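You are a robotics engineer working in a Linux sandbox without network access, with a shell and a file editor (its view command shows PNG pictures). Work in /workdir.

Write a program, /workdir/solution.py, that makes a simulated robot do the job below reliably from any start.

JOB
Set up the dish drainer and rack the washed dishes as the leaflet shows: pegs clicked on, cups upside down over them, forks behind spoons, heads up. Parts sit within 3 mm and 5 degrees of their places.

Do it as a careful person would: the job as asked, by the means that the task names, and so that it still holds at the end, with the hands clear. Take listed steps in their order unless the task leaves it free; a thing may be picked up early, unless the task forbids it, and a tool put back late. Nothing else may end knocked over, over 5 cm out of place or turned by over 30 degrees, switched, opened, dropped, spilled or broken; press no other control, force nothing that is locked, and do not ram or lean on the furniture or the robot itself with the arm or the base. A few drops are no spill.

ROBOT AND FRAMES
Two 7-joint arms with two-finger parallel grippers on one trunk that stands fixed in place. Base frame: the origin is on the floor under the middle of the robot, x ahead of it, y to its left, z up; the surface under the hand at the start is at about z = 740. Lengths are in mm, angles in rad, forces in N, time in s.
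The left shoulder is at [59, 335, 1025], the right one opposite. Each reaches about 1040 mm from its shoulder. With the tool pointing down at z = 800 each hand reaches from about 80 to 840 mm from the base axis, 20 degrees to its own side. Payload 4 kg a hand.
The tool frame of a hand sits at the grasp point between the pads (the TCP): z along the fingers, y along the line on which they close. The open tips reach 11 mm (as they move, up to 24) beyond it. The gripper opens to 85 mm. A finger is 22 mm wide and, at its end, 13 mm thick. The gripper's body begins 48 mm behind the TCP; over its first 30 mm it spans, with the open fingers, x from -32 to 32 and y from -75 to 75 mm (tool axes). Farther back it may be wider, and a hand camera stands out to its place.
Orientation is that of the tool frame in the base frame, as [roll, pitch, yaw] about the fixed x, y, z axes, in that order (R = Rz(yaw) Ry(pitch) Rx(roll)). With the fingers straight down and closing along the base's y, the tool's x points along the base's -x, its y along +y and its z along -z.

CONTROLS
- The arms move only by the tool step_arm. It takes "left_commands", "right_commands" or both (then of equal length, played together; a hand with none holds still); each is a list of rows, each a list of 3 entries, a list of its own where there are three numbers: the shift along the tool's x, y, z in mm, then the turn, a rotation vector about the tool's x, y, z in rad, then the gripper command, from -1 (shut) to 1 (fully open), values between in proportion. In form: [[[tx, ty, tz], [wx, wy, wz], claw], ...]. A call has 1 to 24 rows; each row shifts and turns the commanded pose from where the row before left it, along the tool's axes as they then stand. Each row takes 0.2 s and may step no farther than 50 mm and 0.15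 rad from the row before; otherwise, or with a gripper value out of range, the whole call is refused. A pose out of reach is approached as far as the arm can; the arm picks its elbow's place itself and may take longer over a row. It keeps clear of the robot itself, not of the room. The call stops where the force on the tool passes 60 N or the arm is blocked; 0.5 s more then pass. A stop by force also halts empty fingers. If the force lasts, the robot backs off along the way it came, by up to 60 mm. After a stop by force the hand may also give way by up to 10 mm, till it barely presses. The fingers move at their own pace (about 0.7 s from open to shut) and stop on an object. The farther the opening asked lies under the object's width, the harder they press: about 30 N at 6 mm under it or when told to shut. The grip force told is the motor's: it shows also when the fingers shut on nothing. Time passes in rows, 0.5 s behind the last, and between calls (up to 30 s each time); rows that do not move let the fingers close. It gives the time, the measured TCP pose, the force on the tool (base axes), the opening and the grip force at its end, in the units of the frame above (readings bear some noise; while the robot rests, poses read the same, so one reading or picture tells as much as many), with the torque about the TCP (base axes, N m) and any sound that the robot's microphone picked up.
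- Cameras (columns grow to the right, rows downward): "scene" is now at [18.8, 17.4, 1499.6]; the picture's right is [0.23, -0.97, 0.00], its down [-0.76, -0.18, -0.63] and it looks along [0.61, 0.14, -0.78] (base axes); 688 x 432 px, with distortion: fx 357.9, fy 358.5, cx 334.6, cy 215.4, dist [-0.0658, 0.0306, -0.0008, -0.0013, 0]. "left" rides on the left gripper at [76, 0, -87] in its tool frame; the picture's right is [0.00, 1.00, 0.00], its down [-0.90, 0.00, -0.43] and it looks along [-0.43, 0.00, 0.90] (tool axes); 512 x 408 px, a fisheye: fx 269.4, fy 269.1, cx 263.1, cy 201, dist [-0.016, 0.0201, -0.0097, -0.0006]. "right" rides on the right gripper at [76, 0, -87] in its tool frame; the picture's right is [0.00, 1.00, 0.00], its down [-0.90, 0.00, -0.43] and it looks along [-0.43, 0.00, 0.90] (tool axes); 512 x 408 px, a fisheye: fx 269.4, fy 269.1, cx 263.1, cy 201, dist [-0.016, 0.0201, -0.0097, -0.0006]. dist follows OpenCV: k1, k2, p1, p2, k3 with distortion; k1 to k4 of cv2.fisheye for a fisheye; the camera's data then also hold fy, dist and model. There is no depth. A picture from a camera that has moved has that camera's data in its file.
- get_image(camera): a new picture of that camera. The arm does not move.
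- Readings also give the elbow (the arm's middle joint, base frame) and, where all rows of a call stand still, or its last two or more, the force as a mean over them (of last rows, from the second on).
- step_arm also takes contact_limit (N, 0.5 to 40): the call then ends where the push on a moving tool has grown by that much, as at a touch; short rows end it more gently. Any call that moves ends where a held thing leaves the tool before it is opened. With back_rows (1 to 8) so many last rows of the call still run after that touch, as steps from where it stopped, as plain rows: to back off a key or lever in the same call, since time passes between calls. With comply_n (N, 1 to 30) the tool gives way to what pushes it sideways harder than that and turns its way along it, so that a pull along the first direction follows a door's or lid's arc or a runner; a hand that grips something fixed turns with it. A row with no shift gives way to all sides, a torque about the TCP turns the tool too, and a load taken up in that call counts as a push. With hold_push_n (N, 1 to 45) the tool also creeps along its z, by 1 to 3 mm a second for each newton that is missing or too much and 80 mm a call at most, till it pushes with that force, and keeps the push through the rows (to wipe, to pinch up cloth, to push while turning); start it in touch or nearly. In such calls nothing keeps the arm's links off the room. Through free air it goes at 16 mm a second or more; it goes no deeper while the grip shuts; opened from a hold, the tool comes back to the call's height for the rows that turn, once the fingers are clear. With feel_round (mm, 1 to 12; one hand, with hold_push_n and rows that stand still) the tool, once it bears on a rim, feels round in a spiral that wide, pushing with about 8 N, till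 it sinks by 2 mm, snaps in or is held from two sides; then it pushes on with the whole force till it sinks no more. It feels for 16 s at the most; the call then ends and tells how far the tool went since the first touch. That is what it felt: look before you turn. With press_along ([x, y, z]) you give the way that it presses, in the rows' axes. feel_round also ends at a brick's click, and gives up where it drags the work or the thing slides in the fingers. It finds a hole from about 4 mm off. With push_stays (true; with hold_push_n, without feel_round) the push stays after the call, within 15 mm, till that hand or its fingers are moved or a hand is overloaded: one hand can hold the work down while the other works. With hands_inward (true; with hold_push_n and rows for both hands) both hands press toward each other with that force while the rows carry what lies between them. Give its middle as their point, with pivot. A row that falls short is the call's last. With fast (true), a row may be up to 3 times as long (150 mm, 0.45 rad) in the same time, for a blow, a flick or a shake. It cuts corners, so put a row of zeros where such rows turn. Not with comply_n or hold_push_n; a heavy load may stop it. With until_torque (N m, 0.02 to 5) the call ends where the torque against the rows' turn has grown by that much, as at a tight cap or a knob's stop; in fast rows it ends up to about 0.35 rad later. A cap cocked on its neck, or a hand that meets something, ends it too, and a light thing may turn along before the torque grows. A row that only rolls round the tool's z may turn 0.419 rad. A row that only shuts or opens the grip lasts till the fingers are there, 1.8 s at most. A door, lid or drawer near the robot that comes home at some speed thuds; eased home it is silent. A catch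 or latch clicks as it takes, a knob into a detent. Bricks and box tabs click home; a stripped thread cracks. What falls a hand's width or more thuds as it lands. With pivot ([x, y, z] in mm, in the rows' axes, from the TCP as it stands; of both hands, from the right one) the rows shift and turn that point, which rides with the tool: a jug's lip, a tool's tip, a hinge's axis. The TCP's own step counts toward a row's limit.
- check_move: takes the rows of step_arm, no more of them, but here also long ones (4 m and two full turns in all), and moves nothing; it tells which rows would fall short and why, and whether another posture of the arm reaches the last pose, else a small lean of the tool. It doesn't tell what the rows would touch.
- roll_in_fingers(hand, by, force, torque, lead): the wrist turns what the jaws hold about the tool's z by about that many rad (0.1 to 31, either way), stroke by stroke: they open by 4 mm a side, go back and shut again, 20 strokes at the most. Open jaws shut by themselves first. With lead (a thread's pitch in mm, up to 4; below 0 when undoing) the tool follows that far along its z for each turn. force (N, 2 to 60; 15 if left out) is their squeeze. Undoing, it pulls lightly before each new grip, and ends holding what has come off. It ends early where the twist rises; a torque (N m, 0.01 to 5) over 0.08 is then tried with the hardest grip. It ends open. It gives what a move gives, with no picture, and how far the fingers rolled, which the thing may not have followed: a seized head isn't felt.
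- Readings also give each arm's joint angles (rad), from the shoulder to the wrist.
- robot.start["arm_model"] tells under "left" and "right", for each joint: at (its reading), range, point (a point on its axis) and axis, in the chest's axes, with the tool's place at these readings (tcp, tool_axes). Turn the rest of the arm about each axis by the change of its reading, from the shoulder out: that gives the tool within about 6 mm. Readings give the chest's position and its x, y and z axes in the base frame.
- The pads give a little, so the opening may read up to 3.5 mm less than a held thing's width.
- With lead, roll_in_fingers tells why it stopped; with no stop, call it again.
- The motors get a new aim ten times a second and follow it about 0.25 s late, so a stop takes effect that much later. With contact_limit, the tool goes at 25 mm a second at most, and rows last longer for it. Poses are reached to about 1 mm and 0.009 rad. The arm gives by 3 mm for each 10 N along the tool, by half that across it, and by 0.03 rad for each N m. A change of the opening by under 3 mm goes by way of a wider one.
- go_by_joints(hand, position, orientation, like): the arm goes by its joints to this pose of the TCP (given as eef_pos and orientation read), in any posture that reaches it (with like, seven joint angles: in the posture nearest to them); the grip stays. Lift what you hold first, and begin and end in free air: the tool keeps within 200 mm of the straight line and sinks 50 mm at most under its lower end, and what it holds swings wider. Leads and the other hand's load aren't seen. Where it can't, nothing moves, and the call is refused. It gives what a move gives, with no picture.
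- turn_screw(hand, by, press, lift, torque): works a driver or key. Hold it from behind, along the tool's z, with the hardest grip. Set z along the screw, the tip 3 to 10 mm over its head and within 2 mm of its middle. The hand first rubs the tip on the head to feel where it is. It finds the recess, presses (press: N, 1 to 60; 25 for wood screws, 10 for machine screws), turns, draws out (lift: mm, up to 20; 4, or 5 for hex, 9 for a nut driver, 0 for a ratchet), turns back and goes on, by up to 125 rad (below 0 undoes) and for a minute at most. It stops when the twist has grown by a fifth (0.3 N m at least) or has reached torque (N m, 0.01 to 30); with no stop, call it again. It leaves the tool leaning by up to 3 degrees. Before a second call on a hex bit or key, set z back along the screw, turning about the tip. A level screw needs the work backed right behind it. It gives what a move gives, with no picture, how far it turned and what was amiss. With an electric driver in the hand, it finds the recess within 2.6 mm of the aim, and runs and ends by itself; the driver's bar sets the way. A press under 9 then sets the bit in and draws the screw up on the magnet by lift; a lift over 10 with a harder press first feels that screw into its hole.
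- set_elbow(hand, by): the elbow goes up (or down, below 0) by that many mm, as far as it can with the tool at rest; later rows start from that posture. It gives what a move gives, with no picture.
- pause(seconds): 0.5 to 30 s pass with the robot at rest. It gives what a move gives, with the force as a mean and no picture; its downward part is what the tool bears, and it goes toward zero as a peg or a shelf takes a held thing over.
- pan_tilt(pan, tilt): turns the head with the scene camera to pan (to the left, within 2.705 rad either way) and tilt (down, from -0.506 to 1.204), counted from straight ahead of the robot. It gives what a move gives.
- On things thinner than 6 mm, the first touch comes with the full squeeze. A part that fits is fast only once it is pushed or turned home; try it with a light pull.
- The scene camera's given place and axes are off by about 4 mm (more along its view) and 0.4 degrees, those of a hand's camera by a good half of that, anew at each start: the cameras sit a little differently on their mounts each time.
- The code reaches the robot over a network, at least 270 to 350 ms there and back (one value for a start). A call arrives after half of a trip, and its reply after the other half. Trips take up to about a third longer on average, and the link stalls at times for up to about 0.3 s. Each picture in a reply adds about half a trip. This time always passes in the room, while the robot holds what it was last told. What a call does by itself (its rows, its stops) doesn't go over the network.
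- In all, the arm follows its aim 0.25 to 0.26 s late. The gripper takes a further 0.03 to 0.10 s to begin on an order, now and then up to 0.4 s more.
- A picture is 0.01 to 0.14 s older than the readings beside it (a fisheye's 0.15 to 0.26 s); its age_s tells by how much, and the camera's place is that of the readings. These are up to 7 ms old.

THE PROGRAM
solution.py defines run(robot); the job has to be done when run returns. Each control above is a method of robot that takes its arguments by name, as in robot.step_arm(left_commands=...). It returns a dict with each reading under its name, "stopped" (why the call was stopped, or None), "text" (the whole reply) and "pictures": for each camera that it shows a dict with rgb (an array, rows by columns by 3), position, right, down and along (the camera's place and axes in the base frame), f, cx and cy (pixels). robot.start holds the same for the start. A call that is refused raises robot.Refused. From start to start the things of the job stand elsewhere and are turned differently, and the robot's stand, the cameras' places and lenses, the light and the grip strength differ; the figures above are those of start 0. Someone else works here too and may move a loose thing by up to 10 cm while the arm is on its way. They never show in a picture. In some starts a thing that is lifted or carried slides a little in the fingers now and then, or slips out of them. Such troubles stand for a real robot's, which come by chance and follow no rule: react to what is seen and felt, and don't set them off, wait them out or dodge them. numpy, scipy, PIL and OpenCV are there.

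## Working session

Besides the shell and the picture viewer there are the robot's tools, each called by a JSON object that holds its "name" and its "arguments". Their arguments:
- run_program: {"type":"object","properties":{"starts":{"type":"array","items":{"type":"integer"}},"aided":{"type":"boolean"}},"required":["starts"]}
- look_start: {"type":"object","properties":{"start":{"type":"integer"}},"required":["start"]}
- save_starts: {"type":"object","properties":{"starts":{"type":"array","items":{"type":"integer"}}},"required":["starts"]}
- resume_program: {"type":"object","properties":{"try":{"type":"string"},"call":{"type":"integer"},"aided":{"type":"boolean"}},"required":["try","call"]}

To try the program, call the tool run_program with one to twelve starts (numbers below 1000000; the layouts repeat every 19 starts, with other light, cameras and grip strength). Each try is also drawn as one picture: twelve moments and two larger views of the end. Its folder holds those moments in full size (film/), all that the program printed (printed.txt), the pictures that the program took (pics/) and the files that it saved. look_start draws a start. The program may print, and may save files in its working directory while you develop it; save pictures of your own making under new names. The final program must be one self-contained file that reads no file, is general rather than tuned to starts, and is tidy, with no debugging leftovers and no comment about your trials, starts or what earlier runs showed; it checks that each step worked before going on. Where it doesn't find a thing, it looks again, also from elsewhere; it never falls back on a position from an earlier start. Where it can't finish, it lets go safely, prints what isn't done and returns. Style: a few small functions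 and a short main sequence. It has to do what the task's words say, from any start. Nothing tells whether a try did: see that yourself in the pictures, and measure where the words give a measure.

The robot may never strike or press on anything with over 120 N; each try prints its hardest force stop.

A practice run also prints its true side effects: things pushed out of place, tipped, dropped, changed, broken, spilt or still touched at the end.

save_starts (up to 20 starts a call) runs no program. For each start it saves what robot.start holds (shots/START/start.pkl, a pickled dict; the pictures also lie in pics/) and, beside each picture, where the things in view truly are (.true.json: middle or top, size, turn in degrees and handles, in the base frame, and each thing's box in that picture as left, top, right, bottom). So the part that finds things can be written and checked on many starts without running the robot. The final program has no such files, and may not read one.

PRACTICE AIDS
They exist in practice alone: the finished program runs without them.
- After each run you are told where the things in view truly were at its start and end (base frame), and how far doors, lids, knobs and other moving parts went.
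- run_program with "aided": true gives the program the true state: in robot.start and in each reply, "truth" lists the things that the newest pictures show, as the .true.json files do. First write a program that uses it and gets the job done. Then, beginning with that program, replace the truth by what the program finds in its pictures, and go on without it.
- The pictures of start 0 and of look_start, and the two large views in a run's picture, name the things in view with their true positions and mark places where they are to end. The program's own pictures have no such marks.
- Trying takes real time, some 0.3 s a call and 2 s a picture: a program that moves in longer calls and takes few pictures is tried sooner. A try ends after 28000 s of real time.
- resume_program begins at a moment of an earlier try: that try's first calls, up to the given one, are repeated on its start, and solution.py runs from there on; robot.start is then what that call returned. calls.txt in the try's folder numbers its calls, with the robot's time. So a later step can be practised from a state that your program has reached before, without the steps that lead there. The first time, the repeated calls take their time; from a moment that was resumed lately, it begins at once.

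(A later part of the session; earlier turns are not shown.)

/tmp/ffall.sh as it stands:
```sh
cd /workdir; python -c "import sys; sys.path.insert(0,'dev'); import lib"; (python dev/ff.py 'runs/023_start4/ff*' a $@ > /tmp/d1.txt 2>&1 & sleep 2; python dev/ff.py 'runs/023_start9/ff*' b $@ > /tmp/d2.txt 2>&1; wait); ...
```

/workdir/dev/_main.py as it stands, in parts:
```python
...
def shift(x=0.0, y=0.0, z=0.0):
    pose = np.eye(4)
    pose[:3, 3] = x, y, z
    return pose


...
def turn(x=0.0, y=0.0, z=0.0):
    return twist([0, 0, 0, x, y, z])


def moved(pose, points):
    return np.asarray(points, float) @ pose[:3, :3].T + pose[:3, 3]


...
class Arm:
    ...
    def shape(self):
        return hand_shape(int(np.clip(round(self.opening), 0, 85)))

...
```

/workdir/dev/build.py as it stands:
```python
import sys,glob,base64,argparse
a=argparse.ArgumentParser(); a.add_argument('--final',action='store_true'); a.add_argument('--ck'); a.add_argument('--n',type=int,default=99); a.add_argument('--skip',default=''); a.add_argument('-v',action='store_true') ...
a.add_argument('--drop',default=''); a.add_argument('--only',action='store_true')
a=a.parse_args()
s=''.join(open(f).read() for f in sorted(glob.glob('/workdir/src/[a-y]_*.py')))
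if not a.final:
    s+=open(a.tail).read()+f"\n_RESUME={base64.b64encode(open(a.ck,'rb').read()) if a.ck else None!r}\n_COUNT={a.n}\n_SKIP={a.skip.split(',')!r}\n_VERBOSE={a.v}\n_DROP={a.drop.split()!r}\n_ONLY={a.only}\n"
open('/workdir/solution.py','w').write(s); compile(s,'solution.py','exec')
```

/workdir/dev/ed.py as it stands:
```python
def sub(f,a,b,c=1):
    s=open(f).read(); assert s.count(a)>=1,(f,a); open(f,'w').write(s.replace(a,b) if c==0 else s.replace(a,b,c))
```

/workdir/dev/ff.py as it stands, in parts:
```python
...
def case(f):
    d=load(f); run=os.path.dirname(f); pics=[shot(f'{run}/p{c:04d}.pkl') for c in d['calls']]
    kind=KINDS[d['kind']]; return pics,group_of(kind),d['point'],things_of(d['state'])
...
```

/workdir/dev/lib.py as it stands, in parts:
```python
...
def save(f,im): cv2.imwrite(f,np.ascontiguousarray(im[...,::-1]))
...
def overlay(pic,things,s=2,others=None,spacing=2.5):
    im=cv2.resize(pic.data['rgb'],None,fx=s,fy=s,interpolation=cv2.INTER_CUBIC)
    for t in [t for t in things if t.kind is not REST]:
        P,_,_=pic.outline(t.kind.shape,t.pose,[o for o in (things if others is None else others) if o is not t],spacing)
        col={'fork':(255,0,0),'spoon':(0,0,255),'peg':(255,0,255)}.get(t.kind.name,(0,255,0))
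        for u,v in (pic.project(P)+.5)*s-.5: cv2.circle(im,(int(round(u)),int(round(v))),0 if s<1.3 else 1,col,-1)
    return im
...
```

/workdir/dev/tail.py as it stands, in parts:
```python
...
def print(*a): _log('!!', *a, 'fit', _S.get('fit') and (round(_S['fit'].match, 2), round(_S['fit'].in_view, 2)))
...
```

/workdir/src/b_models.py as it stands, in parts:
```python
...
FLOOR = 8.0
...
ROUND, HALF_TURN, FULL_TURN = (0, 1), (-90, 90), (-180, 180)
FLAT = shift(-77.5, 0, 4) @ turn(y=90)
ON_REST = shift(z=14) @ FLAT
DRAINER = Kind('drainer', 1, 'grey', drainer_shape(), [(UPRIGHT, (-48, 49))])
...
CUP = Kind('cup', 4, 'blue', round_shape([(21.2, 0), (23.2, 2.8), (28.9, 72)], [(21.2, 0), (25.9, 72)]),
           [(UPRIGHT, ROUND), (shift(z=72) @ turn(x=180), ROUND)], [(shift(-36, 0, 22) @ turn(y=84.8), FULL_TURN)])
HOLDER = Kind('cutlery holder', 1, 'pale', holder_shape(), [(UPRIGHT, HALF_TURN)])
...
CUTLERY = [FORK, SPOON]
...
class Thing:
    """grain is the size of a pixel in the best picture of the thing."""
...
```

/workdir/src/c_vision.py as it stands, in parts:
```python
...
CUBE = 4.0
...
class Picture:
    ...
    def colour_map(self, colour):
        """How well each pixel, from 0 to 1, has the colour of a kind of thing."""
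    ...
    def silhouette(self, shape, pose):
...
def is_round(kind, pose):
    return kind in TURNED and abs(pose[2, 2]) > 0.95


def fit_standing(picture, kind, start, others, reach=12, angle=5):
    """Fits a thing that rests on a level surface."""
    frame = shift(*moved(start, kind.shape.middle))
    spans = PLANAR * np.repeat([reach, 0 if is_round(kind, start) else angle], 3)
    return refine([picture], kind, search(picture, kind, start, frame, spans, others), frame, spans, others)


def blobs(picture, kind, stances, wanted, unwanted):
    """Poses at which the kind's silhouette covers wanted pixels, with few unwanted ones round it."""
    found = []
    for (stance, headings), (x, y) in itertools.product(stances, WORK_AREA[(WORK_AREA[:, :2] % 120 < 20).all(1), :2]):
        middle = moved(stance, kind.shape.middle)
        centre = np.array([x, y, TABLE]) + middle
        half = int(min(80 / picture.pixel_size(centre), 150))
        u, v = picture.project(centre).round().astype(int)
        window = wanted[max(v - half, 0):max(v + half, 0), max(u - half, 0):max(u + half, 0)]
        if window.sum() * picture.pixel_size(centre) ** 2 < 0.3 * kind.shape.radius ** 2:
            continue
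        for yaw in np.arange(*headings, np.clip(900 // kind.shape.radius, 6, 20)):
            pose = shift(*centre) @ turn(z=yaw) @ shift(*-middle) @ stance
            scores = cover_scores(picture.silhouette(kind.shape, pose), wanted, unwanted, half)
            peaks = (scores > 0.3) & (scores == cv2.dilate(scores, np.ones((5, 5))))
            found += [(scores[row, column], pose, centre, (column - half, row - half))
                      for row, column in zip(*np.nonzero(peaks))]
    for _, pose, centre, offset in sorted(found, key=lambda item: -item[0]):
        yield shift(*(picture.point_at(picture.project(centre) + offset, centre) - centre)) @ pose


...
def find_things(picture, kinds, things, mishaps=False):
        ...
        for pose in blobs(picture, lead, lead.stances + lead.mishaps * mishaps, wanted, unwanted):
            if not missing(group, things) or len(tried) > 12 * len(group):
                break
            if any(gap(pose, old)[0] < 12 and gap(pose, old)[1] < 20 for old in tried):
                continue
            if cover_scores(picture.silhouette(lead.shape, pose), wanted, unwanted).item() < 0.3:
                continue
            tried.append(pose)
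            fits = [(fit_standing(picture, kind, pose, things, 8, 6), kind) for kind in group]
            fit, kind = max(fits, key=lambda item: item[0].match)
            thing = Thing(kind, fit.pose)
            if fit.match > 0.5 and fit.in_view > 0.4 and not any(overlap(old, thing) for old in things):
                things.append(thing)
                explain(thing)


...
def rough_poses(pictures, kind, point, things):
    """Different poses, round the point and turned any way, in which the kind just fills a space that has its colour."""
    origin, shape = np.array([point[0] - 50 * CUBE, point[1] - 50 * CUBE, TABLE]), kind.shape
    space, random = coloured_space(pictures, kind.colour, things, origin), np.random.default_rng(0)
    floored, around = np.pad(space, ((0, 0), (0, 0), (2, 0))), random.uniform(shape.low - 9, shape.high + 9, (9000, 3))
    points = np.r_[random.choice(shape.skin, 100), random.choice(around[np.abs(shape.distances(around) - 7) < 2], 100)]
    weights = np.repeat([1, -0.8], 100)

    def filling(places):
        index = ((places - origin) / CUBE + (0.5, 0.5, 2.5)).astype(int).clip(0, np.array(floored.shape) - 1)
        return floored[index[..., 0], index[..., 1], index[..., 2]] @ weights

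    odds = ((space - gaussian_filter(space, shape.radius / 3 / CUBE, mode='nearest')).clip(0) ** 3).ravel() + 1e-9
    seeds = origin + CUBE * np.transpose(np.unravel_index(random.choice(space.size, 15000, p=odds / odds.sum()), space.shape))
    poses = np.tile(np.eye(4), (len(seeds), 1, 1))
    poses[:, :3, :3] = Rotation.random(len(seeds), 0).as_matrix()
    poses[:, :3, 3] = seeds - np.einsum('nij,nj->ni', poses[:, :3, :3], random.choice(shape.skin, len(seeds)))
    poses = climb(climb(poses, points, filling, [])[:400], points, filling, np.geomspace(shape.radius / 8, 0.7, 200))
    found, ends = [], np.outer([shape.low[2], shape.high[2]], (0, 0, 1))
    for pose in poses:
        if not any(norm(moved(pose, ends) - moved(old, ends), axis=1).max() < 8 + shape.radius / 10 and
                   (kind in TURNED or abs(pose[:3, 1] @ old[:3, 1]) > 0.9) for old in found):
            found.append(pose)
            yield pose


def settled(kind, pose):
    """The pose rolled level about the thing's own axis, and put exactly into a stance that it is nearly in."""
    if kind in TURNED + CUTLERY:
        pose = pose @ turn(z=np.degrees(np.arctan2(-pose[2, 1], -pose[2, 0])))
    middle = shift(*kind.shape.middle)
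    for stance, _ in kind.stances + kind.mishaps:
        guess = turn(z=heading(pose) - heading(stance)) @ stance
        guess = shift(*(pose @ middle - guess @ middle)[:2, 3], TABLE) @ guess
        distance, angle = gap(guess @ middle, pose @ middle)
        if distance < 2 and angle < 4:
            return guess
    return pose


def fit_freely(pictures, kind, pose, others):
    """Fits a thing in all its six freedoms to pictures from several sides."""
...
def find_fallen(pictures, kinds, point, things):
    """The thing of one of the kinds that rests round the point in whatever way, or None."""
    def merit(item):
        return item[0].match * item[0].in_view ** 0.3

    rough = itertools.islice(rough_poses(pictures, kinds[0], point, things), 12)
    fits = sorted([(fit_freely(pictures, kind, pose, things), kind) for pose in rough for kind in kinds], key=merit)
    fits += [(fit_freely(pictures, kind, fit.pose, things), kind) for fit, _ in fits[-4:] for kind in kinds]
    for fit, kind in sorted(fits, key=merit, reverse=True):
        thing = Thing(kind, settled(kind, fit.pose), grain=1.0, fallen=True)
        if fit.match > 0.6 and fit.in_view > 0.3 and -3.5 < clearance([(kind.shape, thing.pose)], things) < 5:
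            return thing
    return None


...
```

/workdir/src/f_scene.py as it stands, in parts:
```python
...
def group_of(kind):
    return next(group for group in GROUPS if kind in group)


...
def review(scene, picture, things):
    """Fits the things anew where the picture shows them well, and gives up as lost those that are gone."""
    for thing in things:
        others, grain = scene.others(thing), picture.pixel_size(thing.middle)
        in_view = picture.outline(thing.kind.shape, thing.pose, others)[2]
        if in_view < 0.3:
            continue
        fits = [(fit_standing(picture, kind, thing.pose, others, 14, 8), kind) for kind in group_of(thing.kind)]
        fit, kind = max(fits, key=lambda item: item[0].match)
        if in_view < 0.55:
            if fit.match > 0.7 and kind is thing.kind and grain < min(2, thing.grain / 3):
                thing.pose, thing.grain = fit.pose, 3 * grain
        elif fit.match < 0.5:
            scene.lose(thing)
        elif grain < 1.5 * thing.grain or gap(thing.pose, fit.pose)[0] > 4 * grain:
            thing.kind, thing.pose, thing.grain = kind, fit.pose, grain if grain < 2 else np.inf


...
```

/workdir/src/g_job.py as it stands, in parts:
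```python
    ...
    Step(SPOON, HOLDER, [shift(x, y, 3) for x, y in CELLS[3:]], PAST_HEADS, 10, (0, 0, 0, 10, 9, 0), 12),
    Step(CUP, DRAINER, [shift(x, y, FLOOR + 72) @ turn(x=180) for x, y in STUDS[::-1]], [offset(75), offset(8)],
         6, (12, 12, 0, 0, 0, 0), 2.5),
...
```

View /workdir/out/a.png

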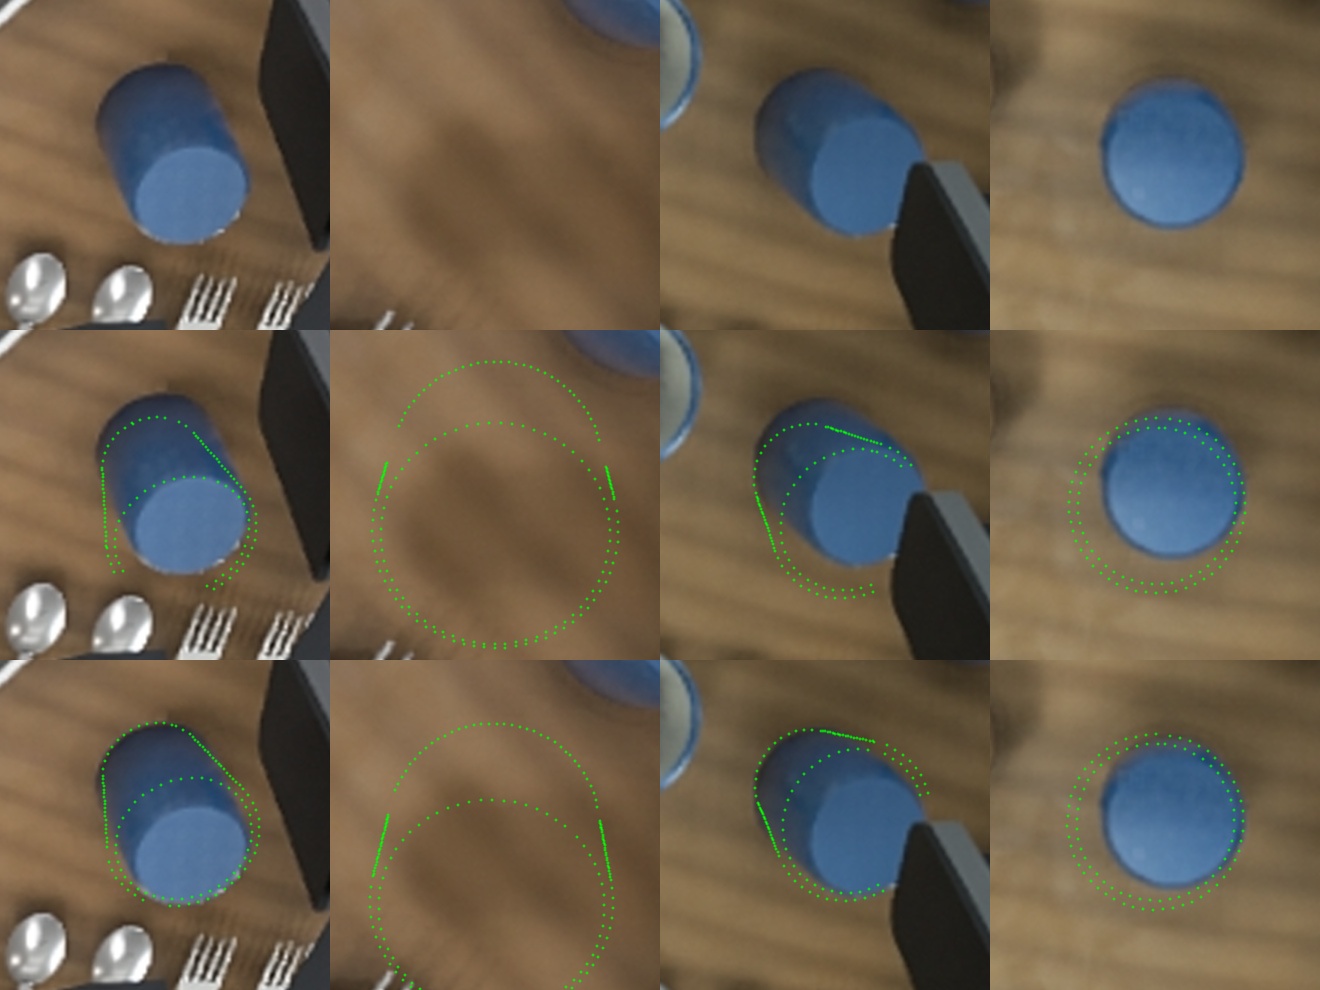

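```bash
cd /workdir && cat > /tmp/e.py <<'E'
import sys; sys.path.insert(0,'dev')
from ed import sub
sub('src/c_vision.py','''def blobs(picture''','''def best_reading(picture, kind, pose, others, reach, angle):
    """The best fit, and its kind, for a standing thing. From afar a fork looks like a spoon, and a cup alike both ways up."""
    readings = [(other, pose) for other in CUTLERY] if kind in CUTLERY else [(kind, pose)]
    if kind is CUP and is_round(kind, pose):
        readings.append((kind, pose @ CUP_OVER))
    fits = [(fit_standing(picture, kind, pose, others, reach, angle), kind) for kind, pose in readings]
    return max(fits, key=lambda item: item[0].match)


def blobs(picture''')
sub('src/c_vision.py','''            fits = [(fit_standing(picture, kind, pose, things, 8, 6), kind) for kind in group]
            fit, kind = max(fits, key=lambda item: item[0].match)
''','''            fit, kind = best_reading(picture, lead, pose, things, 8, 6)
''')
sub('src/f_scene.py','''        fits = [(fit_standing(picture, kind, thing.pose, others, 14, 8), kind) for kind in group_of(thing.kind)]
        fit, kind = max(fits, key=lambda item: item[0].match)
''','''        fit, kind = best_reading(picture, thing.kind, thing.pose, others, 14, 8)
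''')
sub('src/b_models.py','''ON_REST = shift''','''CUP_OVER = shift(z=72) @ turn(x=180)
ON_REST = shift''')
sub('src/b_models.py','(shift(z=72) @ turn(x=180), ROUND)','(CUP_OVER, ROUND)')
sub('src/g_job.py','shift(x, y, FLOOR + 72) @ turn(x=180)','shift(x, y, FLOOR) @ CUP_OVER')
E
python /tmp/e.py; cat > /tmp/hy.py <<'E'
import sys; sys.path.insert(0,'dev')
from ff import *
f=glob.glob(sys.argv[1])[0]
pics,group,pt,things=case(f)
print(pt)
ps=list(itertools.islice(rough_poses(pics,group[0],pt,things),12))
for p in ps: print(moved(p,group[0].shape.middle).round(), p[:3,2].round(2))
ims=[]
for p in pics:
    im=overlay(p,[Thing(group[0],q) for q in ps],1,[],3)
    cm=p.colour_map(group[0].colour)
    for t in things:
        if t.kind is not DRAINER: cm[cv2.dilate(p.silhouette(t.kind.shape,t.pose),np.ones((3,3)))>0]=.3
    ims.append(np.vstack([im,(np.dstack([cm]*3)*255).astype(np.uint8)]))
save('out/a.png',np.hstack(ims))
E
python /tmp/hy.py 'runs/023_start4/ff0102*'
```

```text
[ 462.63 -254.04  841.77]
[490.  23. 746.] [ 0.02  1.   -0.01]
[491.   5. 746.] [0.03 1.   0.03]
[491.  23. 798.] [-0.01  1.   -0.01]
[490.   4. 754.] [-0.04  0.99 -0.09]
[491.  -9. 747.] [ 0.03 -1.    0.01]
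[491.   4. 769.] [-0.    0.93 -0.36]
[491. -10. 775.] [0.03 0.9  0.44]
[492. -25. 781.] [ 0.   -0.86  0.51]
[492.   3. 761.] [-0.02  0.98 -0.2 ]
[492.  24. 772.] [0.02 0.93 0.36]
[491.  -2. 770.] [-0.03  0.91 -0.41]
[491.   0. 782.] [-0.01  0.93 -0.36]
```

View /workdir/out/a.png

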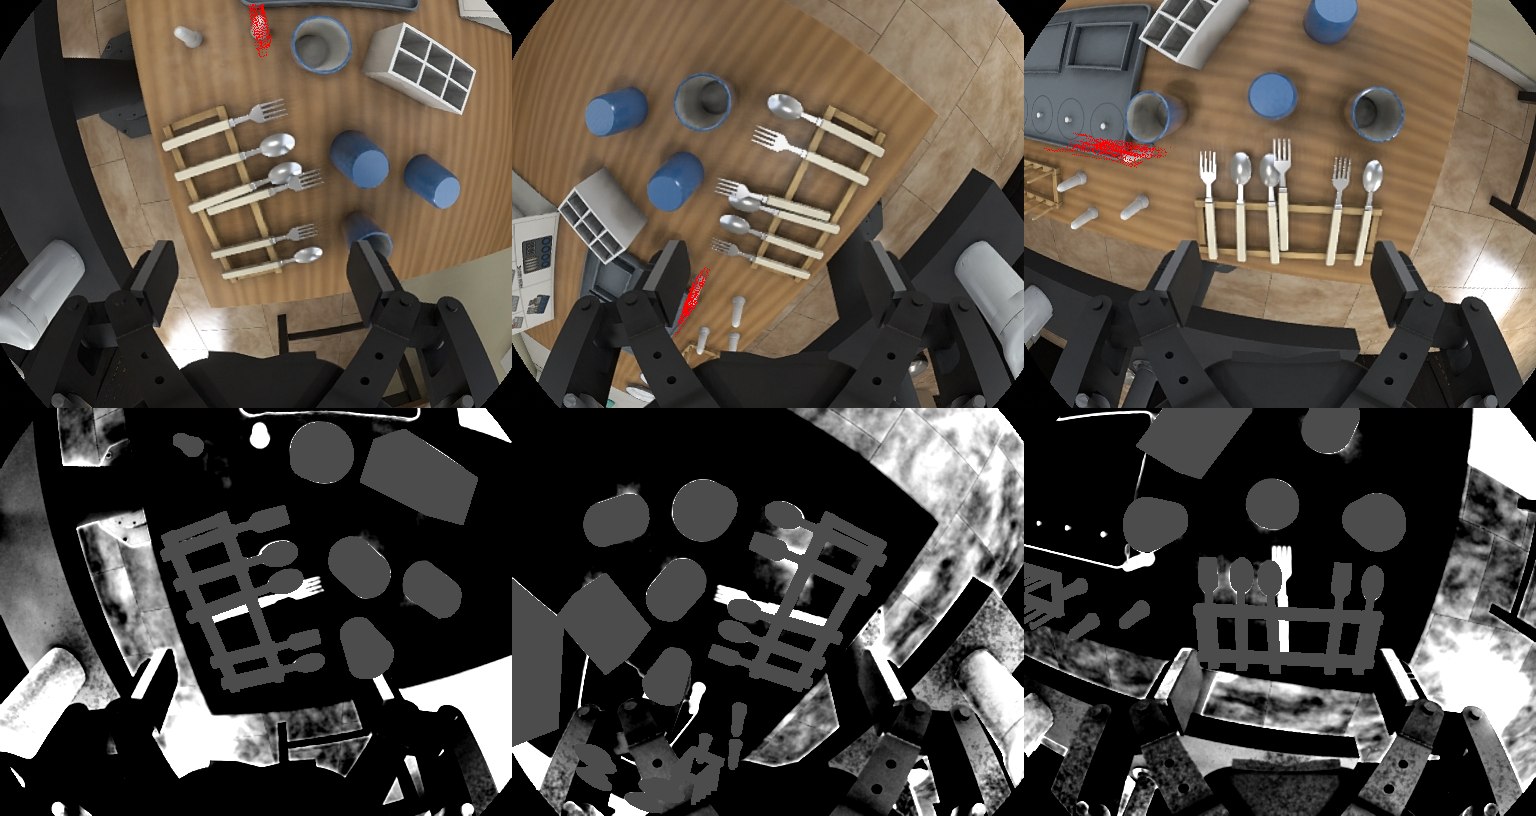

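```bash
cd /workdir && cat > /tmp/e.py <<'E'
import sys; sys.path.insert(0,'dev')
from ed import sub
sub('src/c_vision.py','''np.pad(space, ((0, 0), (0, 0), (2, 0)))''','''np.pad(space, 2)''')
sub('src/c_vision.py','''((places - origin) / CUBE + (0.5, 0.5, 2.5))''','''((places - origin) / CUBE + 2.5)''')
sub('src/c_vision.py','''def settled(kind, pose):
    """The pose rolled level about the thing's own axis, and put exactly into a stance that it is nearly in."""''','''def settled(kind, pose, leeway=2):
    """The pose rolled level about the thing's own axis, and put exactly into a stance that it is nearly in."""''')
sub('src/c_vision.py','''        if distance < 2 and angle < 4:''','''        if distance < leeway and angle < 2 * leeway:''')
sub('src/c_vision.py','''    fits += [(fit_freely(pictures, kind, fit.pose, things), kind) for fit, _ in fits[-4:] for kind in kinds]
''','''    fits += [(fit_freely(pictures, kind, settled(kind, fit.pose, leeway), things), kind)
             for fit, _ in fits[-4:] for kind in kinds for leeway in (2, 10)]
''')
E
python /tmp/e.py; bash /tmp/ffall.sh
```

```text
start4/ff0043_21.pkl cup -> ('cup', [583.0, -215.0, 776.0], [0.0, 0.0, -1.0]) #2:0.94/1.00 #18:0.93/1.00 #19:0.93/1.00 8s
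start4/ff0075_22.pkl peg -> ('peg', [491.0, -50.0, 770.0], [0.0, 0.0, 1.0]) #18:0.96/0.94 #19:0.96/0.94 #16:0.96/0.94 7s
start4/ff0102_21.pkl fork -> ('fork', [461.0, -249.0, 758.0], [-1.0, 0.0, 0.0]) #12:0.86/0.92 #28:0.86/0.92 #29:0.86/0.92 15s
start4/ff0139_20.pkl plate rack -> ('plate rack', [453.0, 186.0, 788.0], [0.31, 0.0, 0.95]) #18:0.90/1.00 #0:0.89/1.00 #19:0.89/1.00 13s
start4/ff0170_19.pkl fork -> ('fork', [461.0, -248.0, 758.0], [-1.0, 0.0, 0.0]) #36:0.89/0.86 #37:0.89/0.86 #6:0.89/0.86 15s
start4/ff0199_18.pkl cutlery holder -> ('cutlery holder', [661.0, -146.0, 769.0], [-1.0, -0.0, 0.01]) #1:0.96/0.96 #18:0.96/0.96 #19:0.96/0.96 11s
start4/ff0231_17.pkl plate -> ('plate', [627.0, 600.0, 751.0], [0.0, 0.0, 1.0]) #4:0.97/1.00 #18:0.96/1.00 #19:0.96/1.00 8s
start4/ff0260_16.pkl peg -> ('peg', [491.0, -50.0, 770.0], [0.0, 0.0, 1.0]) #18:0.96/0.99 #19:0.96/0.99 #0:0.96/0.99 9s
start4/ff0288_15.pkl cup -> ('cup', [721.0, -323.0, 765.0], [-1.0, 0.0, 0.09]) #14:0.92/0.96 #15:0.92/0.96 #18:0.92/0.96 11s
start4/ff0311_14.pkl fork -> None #24:0.66/0.50 #25:0.66/0.50 #32:0.61/0.57 13s
start4/ff0339_13.pkl cup -> ('cup', [721.0, -323.0, 765.0], [-1.0, 0.0, 0.09]) #0:0.93/0.96 #16:0.93/0.96 #17:0.93/0.96 9s
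start4/ff0368_12.pkl plate -> ('plate', [466.0, 556.0, 751.0], [0.0, 0.0, 1.0]) #9:1.00/1.00 #18:0.97/1.00 #19:0.97/1.00 8s
start9/ff0046_21.pkl cup -> ('cup', [599.0, -277.0, 776.0], [0.0, 0.0, -1.0]) #12:0.92/1.00 #13:0.92/1.00 #14:0.91/1.00 7s
start9/ff0060_21.pkl cup -> ('cup', [599.0, -277.0, 776.0], [0.0, 0.0, -1.0]) #0:0.93/1.00 #18:0.93/1.00 #19:0.93/1.00 7s
start9/ff0095_22.pkl peg -> ('peg', [561.0, -188.0, 748.0], [-1.0, 0.0, -0.09]) #12:0.95/0.87 #13:0.95/0.87 #10:0.95/0.86 9s
start9/ff0123_21.pkl fork -> ('fork', [464.0, -248.0, 753.0], [-0.99, 0.0, -0.15]) #25:0.84/0.98 #33:0.84/0.98 #29:0.84/0.98 14s
start9/ff0153_20.pkl cup -> ('cup', [598.0, -340.0, 776.0], [0.0, 0.0, 1.0]) #17:0.74/0.99 #19:0.74/1.00 #16:0.65/0.98 9s
start9/ff0183_19.pkl plate rack -> ('plate rack', [406.0, 211.0, 778.0], [0.0, 0.0, 1.0]) #18:0.92/1.00 #19:0.92/1.00 #1:0.92/1.00 15s
start9/ff0212_17.pkl fork -> ('fork', [464.0, -249.0, 754.0], [-0.99, 0.0, -0.16]) #36:0.84/0.99 #32:0.83/0.99 #37:0.83/0.99 15s
start9/ff0218_17.pkl fork -> ('fork', [464.0, -249.0, 754.0], [-0.99, -0.0, -0.16]) #25:0.84/0.98 #37:0.84/0.98 #36:0.83/0.97 17s
start9/ff0248_16.pkl cutlery holder -> ('cutlery holder', [776.0, -150.0, 779.0], [0.0, 0.0, 1.0]) #18:0.94/1.00 #19:0.94/1.00 #0:0.94/1.00 13s
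start9/ff0279_15.pkl plate -> ('plate', [666.0, 343.0, 751.0], [0.0, 0.0, 1.0]) #18:1.00/1.00 #19:1.00/1.00 #12:1.00/1.00 9s
start9/ff0306_14.pkl peg -> ('peg', [429.0, 73.0, 748.0], [-1.0, 0.0, -0.09]) #0:0.88/0.98 #18:0.88/0.98 #19:0.88/0.98 9s
start9/ff0335_13.pkl cup -> ('cup', [678.0, -365.0, 765.0], [-1.0, 0.0, 0.09]) #5:0.90/0.97 #14:0.90/0.97 #15:0.90/0.97 7s
start9/ff0364_12.pkl fork -> ('fork', [464.0, -248.0, 753.0], [-0.99, -0.0, -0.15]) #37:0.89/0.97 #28:0.89/0.97 #22:0.89/0.97 14s
start9/ff0393_11.pkl cup -> ('cup', [613.0, -44.0, 774.0], [-1.0, -0.0, 0.09]) #16:0.92/0.98 #17:0.92/0.98 #18:0.92/0.98 10s
start9/ff0424_10.pkl plate -> ('plate', [476.0, 290.0, 751.0], [0.0, 0.0, 1.0]) #5:0.98/1.00 #18:0.97/1.00 #19:0.97/1.00 9s
```

```bash
cd /workdir && python /tmp/hy.py 'runs/023_start4/ff0311*'; sed -n '/\[28[0-9] /,/\[33[0-9] /p' runs/023_start4/log.txt | cut -c1-200
```

```text
[ 452.9  -321.98  797.4 ]
[ 646. -172.  807.] [-0.01  0.59 -0.81]
[ 646. -171.  806.] [-0.  -0.6  0.8]
[ 644. -158.  790.] [-0.01 -0.54  0.84]
[ 645. -168.  801.] [-0.04  0.58 -0.81]
[ 646. -160.  792.] [ 0.06 -0.5   0.86]
[ 644. -161.  789.] [-0.   -0.54  0.84]
[ 642. -166.  800.] [-0.02  0.62 -0.79]
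[ 643. -164.  795.] [-0.02 -0.59  0.81]
[ 642. -165.  800.] [-0.02  0.54 -0.84]
[ 646. -157.  784.] [-0.    0.55 -0.84]
[ 645. -149.  780.] [ 0.04 -0.59  0.81]
[ 644. -169.  800.] [ 0.04 -0.54  0.84]
[284 832s]   review cup:0.8 cup:-
[286 841s]   review cup:0.4 cup:-
[288 846s]   review cup:0.9 cup:-
[288 846s] FALLEN cup near [ 687. -255.  878.] -> None 7s
[291 859s]   review fork:1.2 spoon:1.2 spoon:2.2! cup:- fork:30.7!
[293 862s]   review fork:0.5 spoon:- fork:20.3 cup:0.6 spoon:9.9
[297 871s]   closed 11.9 of 11.4 slide [ 0.2  0.   0.1 -0.  -0.   0. ] F [-0.6  0.1  0.8]
[299 873s] !! the fork does not sit in the fingers as it should fit ((0.14), (0.23))
[299 873s] CLEAR [(None, 85.4, ([ 200.4,  560. , 1079.8])), ('fork', 0.1, ([ 473.4, -319.3,  819.1]))]
[300 875s]    ~ step_arm {} stopped in row 1 (right hand): the held thing left the tool []
[307 893s]   review cup:- spoon:7.1! spoon:- fork:5.7
[309 901s]   review cup:- fork:2.0! spoon:- fork:5.5
[311 907s]   review cup:- spoon:1.5 spoon:- fork:3.2
[311 907s] FALLEN fork near [ 453. -322.  797.] -> None 9s
[314 922s]   review cup:- cup:0.5 spoon:- fork:-
[316 924s]   review cup:- cup:0.1 spoon:- fork:-
[321 933s]   closed 55.9 of 57 slide [ 0.3  0.   0.2  0.  -0.1 -0. ] F [-0.1  0.7 -0.4]
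[323 934s]   load [ 0.  0.  0. -0.  0.  0.] match 0.59 view 0.90 open 55.9
[324 938s]    ~ step_arm {} stopped in row 4 (right hand): the held thing left the tool []
[324 938s]    STOP right at [ 588.2 -324.   906.1] rel [ 0.3 -0.6 -0.5 -0.   0.1  0. ] F [0.  0.3 0.3] open 0.0
[325 940s] DROP cup@[ 597. -293.  883.] tilt 40
[328 946s] !! dropped on purpose fit ((0.59), (0.9))
[328 946s] CLEAR [(None, 85.4, ([ 200.4,  560. , 1079.8])), ('cup', 0.1, ([ 588.6, -309.9,  905.4]))]
[335 966s]   review fork:4.6 cup:-
```

View /workdir/out/a.png

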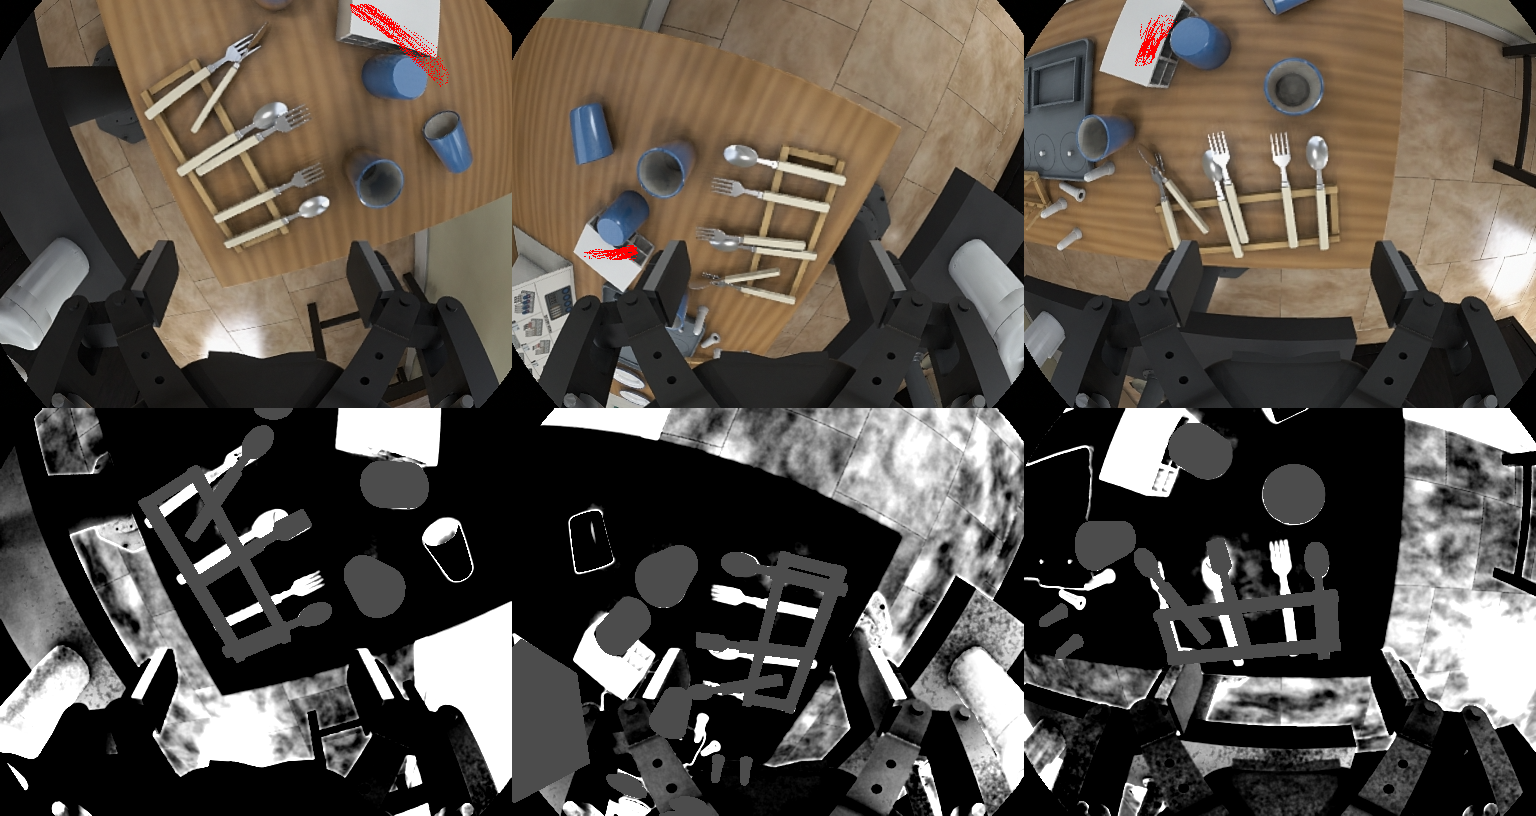

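```bash
cd /workdir && python dev/build.py && V=0 timeout 500 python dev/dry.py 1 2>&1 | tail -5
```

```text
== 1 tray [594.  82.] 1 sim 938s cross 0 real 104s rack:l0=1 lder:r2=1 peg:l0=1 peg:l0=1 peg:l0=1 peg:r0=1 late:l1=3 late:l1=4 late:l1=4 late:r0=4 fork:r2=7 fork:r0=7 fork:r0=6 poon:r0=7 poon:r0=7 poon:r0=7 cup:r1=1 cup:r1=0 cup:r4>1=6 cup:r4>1=6
```

{"name": "run_program", "arguments": {"starts": [1,5]}}

```text
start 1: the program ran to its end; ended at 902 s after 277 calls; force stops 0; side effects: none; picture: runs/024_start1/film.png
truly, at the start (base frame, mm): dish drainer middle [594.0, 82.0, 752.0], turned -89.0 degrees; plate rack middle [360.0, 201.0, 778.0], turned -87.0 degrees; small plate middle [408.0, 380.0, 752.0], turned -170.0 degrees; small plate middle [382.0, 575.0, 752.0], turned 15.0 degrees; small plate middle [576.0, 341.0, 752.0], turned -87.0 degrees; small plate middle [616.0, 519.0, 752.0], turned 82.0 degrees; juice cup middle [541.0, -147.0, 776.0], turned -150.0 degrees; juice cup middle [560.0, -245.0, 776.0], turned -106.0 degrees; juice cup middle [539.0, -358.0, 776.0], turned -91.0 degrees; juice cup middle [705.0, -335.0, 776.0], turned -58.0 degrees; cutlery holder middle [668.0, -186.0, 779.0], turned 87.0 degrees; fork middle [374.0, -168.0, 758.0], turned 102.0 degrees; fork middle [399.0, -291.0, 758.0], turned 102.0 degrees; fork middle [408.0, -332.0, 758.0], turned 102.0 degrees; spoon middle [382.0, -209.0, 758.0], turned 102.0 degrees; spoon middle [391.0, -250.0, 758.0], turned 102.0 degrees
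truly, at the end (base frame, mm): dish drainer middle [594.0, 82.0, 752.0], turned -89.0 degrees; plate rack middle [641.0, 157.0, 786.0], turned 91.0 degrees; small plate middle [408.0, 380.0, 752.0], turned -170.0 degrees; small plate middle [382.0, 575.0, 752.0], turned 15.0 degrees; small plate middle [576.0, 341.0, 752.0], turned -87.0 degrees; small plate middle [616.0, 519.0, 752.0], turned 82.0 degrees; juice cup middle [541.0, -147.0, 776.0], turned -150.0 degrees; juice cup middle [560.0, -245.0, 776.0], turned -106.0 degrees; juice cup middle [539.0, -358.0, 776.0], turned -91.0 degrees; juice cup middle [705.0, -335.0, 776.0], turned -58.0 degrees; cutlery holder middle [645.0, -3.0, 787.0], turned 91.0 degrees; fork middle [374.0, -168.0, 758.0], turned 102.0 degrees; fork middle [399.0, -291.0, 758.0], turned 102.0 degrees; fork middle [408.0, -332.0, 758.0], turned 102.0 degrees; spoon middle [382.0, -209.0, 758.0], turned 102.0 degrees; spoon middle [391.0, -250.0, 758.0], turned 102.0 degrees
.0]) 9s
[252 802s] FALLEN cup near [ 540. -148.  776.] -> ('cup@[ 537. -148.  777.]', 'up', [-0.11, -0.0, 0.99]) 11s
[257 828s] !! Trying again: things have changed round the peg. fit ((0.89), (1.0))
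[271 870s] FALLEN peg near [447. -28. 770.] -> ('peg@[449. -28. 770.]', 'up', [0.0, 0.0, 1.0]) 12s
[277 901s] FALLEN cup near [ 540. -148.  776.] -> ('cup@[ 538. -149.  777.]', 'up', [-0.1, 0.0, 0.99]) 14s
[277 901s] Traceback (most recent call last):
  File "solution.py", line 1870, in run
    if n < _COUNT and step.kind.name not in _SKIP and not _ONLY: fill(sc, step, place); n += 1
                                                                 ~~~~^^^^^^^^^^^^^^^^^
  File "solution.py", line 1803, in g
    r = f(*a, **k)
  File "solution.py", line 1723, in fill
    raise Trouble(f'a {step.kind.name} could not be put in its place')
<run_path>.Trouble: a peg could not be put in its place

start 5: the program ran to its end; ended at 1781 s after 718 calls; force stops 0; side effects: none; picture: runs/024_start5/film.png
truly, at the start (base frame, mm): dish drainer middle [539.0, 124.0, 752.0], turned -90.0 degrees; plate rack middle [354.0, 265.0, 778.0], turned -91.0 degrees; small plate middle [390.0, 429.0, 752.0], turned 80.0 degrees; small plate middle [368.0, 614.0, 752.0], turned 166.0 degrees; small plate middle [658.0, 391.0, 752.0], turned -73.0 degrees; small plate middle [568.0, 591.0, 752.0], turned -72.0 degrees; juice cup middle [533.0, -109.0, 776.0], turned -81.0 degrees; juice cup middle [539.0, -198.0, 776.0], turned -99.0 degrees; juice cup middle [531.0, -285.0, 776.0], turned -73.0 degrees; juice cup middle [693.0, -302.0, 776.0], turned -91.0 degrees; cutlery holder middle [683.0, -191.0, 779.0], turned 129.0 degrees; fork middle [397.0, -124.0, 758.0], turned 88.0 degrees; fork middle [392.0, -249.0, 758.0], turned 88.0 degrees; fork middle [391.0, -291.0, 758.0], turned 88.0 degrees; spoon middle [396.0, -166.0, 758.0], turned 88.0 degrees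; spoon middle [394.0, -208.0, 758.0], turned 88.0 degrees
truly, at the end (base frame, mm): dish drainer middle [539.0, 124.0, 752.0], turned -91.0 degrees; plate rack middle [588.0, 198.0, 786.0], turned 90.0 degrees; small plate middle [589.0, 247.0, 820.0], turned -178.0 degrees; small plate middle [588.0, 215.0, 820.0], turned -5.0 degrees; small plate middle [589.0, 151.0, 821.0], turned -4.0 degrees; small plate middle [588.0, 183.0, 820.0], turned -172.0 degrees; juice cup middle [473.0, 165.0, 784.0], turned 21.0 degrees; juice cup middle [473.0, 5.0, 784.0], turned 110.0 degrees; juice cup middle [475.0, 245.0, 784.0], turned 73.0 degrees; juice cup middle [474.0, 85.0, 784.0], turned -76.0 degrees; cutlery holder middle [587.0, 37.0, 787.0], turned 90.0 degrees; fork middle [599.0, 71.0, 829.0], turned 90.0 degrees; fork middle [609.0, 36.0, 829.0], turned 90.0 degrees; fork middle [592.0, 2.0, 829.0], turned 90.0 degrees; spoon middle [582.0, 36.0, 829.0], turned 90.0 degrees; spoon middle [573.0, 70.0, 830.0], turned 89.0 degrees
[404 1004s] !! Trying again: the fork does not sit in the fingers as it should. fit ((0.25), (0.29))
[417 1042s] FALLEN fork near [ 393. -292.  798.] -> ('fork@[ 398. -294.  758.]', 'up', [-1.0, 0.0, 0.0]) 15s
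[516 1284s] !! Trying again: the spoon does not sit in the fingers as it should. fit ((0.28), (0.19))
[529 1319s] FALLEN fork near [ 391. -333.  799.] -> ('spoon@[ 383. -343.  755.]', 'up', [-0.99, 0.0, 0.14]) 16s
[706 1780s] FINISHED
```

```bash
cd /workdir; cut -c1-200 runs/024_start1/log.txt | sed -n '1,200p' | grep -v '^\[[0-9]* [0-9]*s\]   head' | awk 'NR>8' | head -75
```

```text
[38 146s] checkpoint real 169s
[38 146s] PLAN plate rack@[360. 201. 778.] left grasp 0 cost 0.8  None 1s
[43 166s]   review plate:0.3 peg:1.1 peg:0.3
[45 169s]   review plate:0.2 peg:0.2 peg:0.2
[51 180s]   closed 70.0 of 69 slide [ 0.6  0.  -0.3 -0.   0.3  0. ] F [0.7 0.  0. ]
[53 181s]   load [-0.  0. -0. -0.  0. -0.] match 0.85 view 0.77 open 70.0
[57 196s]   load [-0.  0. -0. -0.  0.  0.] match 0.79 view 0.77 open 70.0
[57 196s]   host [-0.2  0.   0.   0.   0.   0. ] match 0.74 view 0.58 now [593.9  81.3] 1.24 1s
[62 206s]   seat True calls 3 to [-0.6  0.8  0.4] 0.1deg F [-0.8 -0.4 -0.7]
[66 211s]   host [0.1 0.  0.  0.  0.  0. ] match 0.78 view 0.79 now [594.   81.3] 1.25 1s
[66 211s]   place [-0.  0.  0. -0. -0.  0.] match 0.83 view 0.89 dr [-0.6  0.8  0.5]
[66 211s] checkpoint real 240s
[66 211s] PLAN cutlery holder@[ 668. -185.  779.] right grasp 2 cost 0.5  None 2s
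[72 233s]   review cutle:1.0 cup:- cup:0.2 cup:-
[74 236s]   review cutle:0.2 cup:- cup:0.1 cup:-
[80 247s]   closed 57.7 of 58 slide [ 0.4  0.  -0.3  0.  -0.4 -0. ] F [0.3 0.  0.4]
[82 248s]   load [ 0.   0.   0.1 -0.   0.   0. ] match 0.76 view 0.75 open 57.7
[86 256s]   load [ 0.  0.  0. -0.  0.  0.] match 0.74 view 0.75 open 57.7
[86 256s]   host [ 0.5  0.5  0.  -0.   0.   0. ] match 0.84 view 0.29 now [594.4  81.8] 1.3 2s
[92 269s]   seat True calls 4 to [0.4 0.1 0.3] 0.1deg F [-0.3  0.1  1.2]
[96 274s]   host [-0.  0.  0. -0.  0.  0.] match 0.86 view 0.33 now [594.4  81.8] 1.3 2s
[96 274s]   place [ 0.6 -0.1  0.   0.  -0.  -0.1] match 0.87 view 0.97 dr [-0.1  0.2  0.3]
[96 274s] checkpoint real 312s
[96 274s] PLAN peg@[420.  55. 770.] left grasp 0 cost 0.7  None 9s
[101 303s]   review peg:0.9 peg:- peg:- peg:1.3
[103 305s]   review peg:0.4 peg:- peg:- peg:0.5
[108 313s]   closed 14.2 of 14.5 slide [-0.4  0.  -0.3  0.   0.4  0. ] F [ 0.5  0.1 -0.1]
[110 315s]   load [-0.  0. -0. -0. -0. -0.] match 0.91 view 0.28 open 14.2
[114 322s]   load [-0.  0. -0. -0. -0. -0.] match 0.64 view 0.28 open 14.2
[114 322s]   host [-0.9  0.7  0.   0.   0.  -0.2] match 0.74 view 0.38 now [593.5  82.5] 1.09 2s
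[119 341s]    ~ step_arm {'hold_push_n': 20, 'feel_round': 4, 'press_along': ([0., 0., 1.])} ft hand): it sank and bears again, or is held from two sides ['heard: snap'] (([0. , 2.2, 0.3]), ([-0.1, -1
[119 341s]   seat True calls 3 to [ 0.   2.  -0.3] 1.2deg F [-0.1 -1.  -1.2]
[123 347s]   host [-0.  0.  0.  0. -0.  0.] match 0.70 view 0.41 now [593.5  82.5] 1.1 3s
[126 362s]   host [ 0.  0.  0.  0. -0.  0.] match 0.84 view 0.88 now [593.6  82.5] 1.1 1s
[126 362s]   place [ 0.1 -0.2 -0.  -5.1 -0.2 -0. ] match 0.95 view 0.96 dr [-0.2 -0.7 -0.1]
[126 362s] checkpoint real 420s
[126 362s] PLAN peg@[339.  89. 770.] left grasp 0 cost 0.8  None 8s
[130 378s]   review peg:0.6 peg:- peg:-
[132 380s]   review peg:0.4 peg:- peg:-
[137 388s]   closed 15.0 of 14.5 slide [0.4 0.  0.4 0.  0.  0. ] F [-0.3  0.7  0.4]
[139 390s]   load [-0.  0. -0. -0.  0.  0.] match 0.96 view 0.31 open 15.0
[143 396s]   load [ 0.  0.  0. -0.  0.  0.] match 0.85 view 0.31 open 15.0
[143 396s]   host [ 1.5 -1.   0.   0.  -0.   0.3] match 0.83 view 0.50 now [595.1  81.6] 1.35 2s
[150 416s]    ~ step_arm {'hold_push_n': 20, 'feel_round': 4, 'press_along': ([0., 0., 1.])} ft hand): it sank and bears again, or is held from two sides ['heard: snap'] (([-0.6, -0.6, -0.5]), ([-0.6,
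[150 416s]   seat True calls 5 to [-0.6 -0.7 -1. ] 0.8deg F [-0.6  0.  -1.9]
[154 422s]   host [-0.1 -0.   0.   0.  -0.   0. ] match 0.81 view 0.53 now [595.1  81.6] 1.35 2s
[154 422s]   place [-0.9 -1.   0.   0.3  0.4 -0. ] match 0.71 view 1.00 dr [-0.1  0.6 -1. ]
[154 422s] checkpoint real 500s
[154 422s] PLAN peg@[449. -29. 770.] left grasp 0 cost 0.9  None 7s
[159 439s]   review peg:0.8 peg:0.2 cup:1.0 fork:-
[161 442s]   review peg:0.1 peg:0.3 cup:GONE fork:-
[161 442s] !! Trying again: things have changed round the peg. fit ((0.71), (1.0))
[161 442s] CLEAR [(None, 32.6, ([448.1, -29.7, 832. ])), (None, 68.3, ([ 200. , -559.7, 1080. ]))]
[169 460s]   review plate:- plate:- plate:- plate:- cup:- cup:- cup:- fork:- fork:- fork:- spoon:- spoon:- spoon:- peg:-
[171 471s]   review fork:- spoon:- peg:0.5
[173 480s]   review fork:6.0 spoon:0.2 peg:1.4
[175 485s]   review fork:1.8 spoon:0.9 peg:0.9
[175 485s] FALLEN peg near [448. -29. 770.] -> ('peg@[449. -28. 770.]', 'up', [0.0, 0.0, 1.0]) 10s
[177 501s]   review cup:0.8 fork:0.8 spoon:0.9 spoon:- peg:0.3
[179 509s]   review cup:0.6 fork:- spoon:1.3 spoon:1.5 peg:0.2
[181 515s]   review cup:0.5 fork:1.6 spoon:0.7 spoon:0.2 peg:1.0
[181 515s] FALLEN cup near [ 540. -148.  776.] -> ('cup@[ 538. -150.  777.]', 'up', [-0.1, -0.0, 0.99]) 11s
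[181 515s] survey 23 70s
[181 515s] PLAN peg@[447. -28. 770.] right grasp 0 cost 1.0  None 6s
[184 538s]   review peg:0.4 peg:1.1 cup:GONE fork:-
[184 538s] !! Trying again: things have changed round the peg. fit ((0.89), (1.0))
[184 538s] CLEAR [(None, 85.1, ([ 199.7,  560.3, 1080.2])), (None, 32.5, ([447.1, -27.8, 853.2]))]
[190 552s]   review plate:- plate:- plate:- plate:- cup:- cup:- cup:- fork:- fork:1.2 fork:- spoon:1.6 spoon:- spoon:1.1 peg:-
[192 562s]   review fork:- spoon:- peg:1.6
[194 571s]   review fork:0.7 spoon:0.7 peg:1.1
[196 576s]   review fork:1.5 spoon:1.2! peg:0.5
[196 576s] FALLEN peg near [448. -28. 770.] -> ('peg@[449. -28. 770.]', 'up', [0.0, 0.0, 1.0]) 9s
[198 591s]   review cup:1.3 fork:1.0 fork:- fork:0.8! spoon:- peg:0.1
[200 600s]   review cup:0.7 fork:- fork:1.2 spoon:0.9 spoon:0.9 peg:0.4
[202 605s]   review cup:0.4 fork:1.3 fork:0.4 spoon:1.0 spoon:0.3 peg:0.6
```

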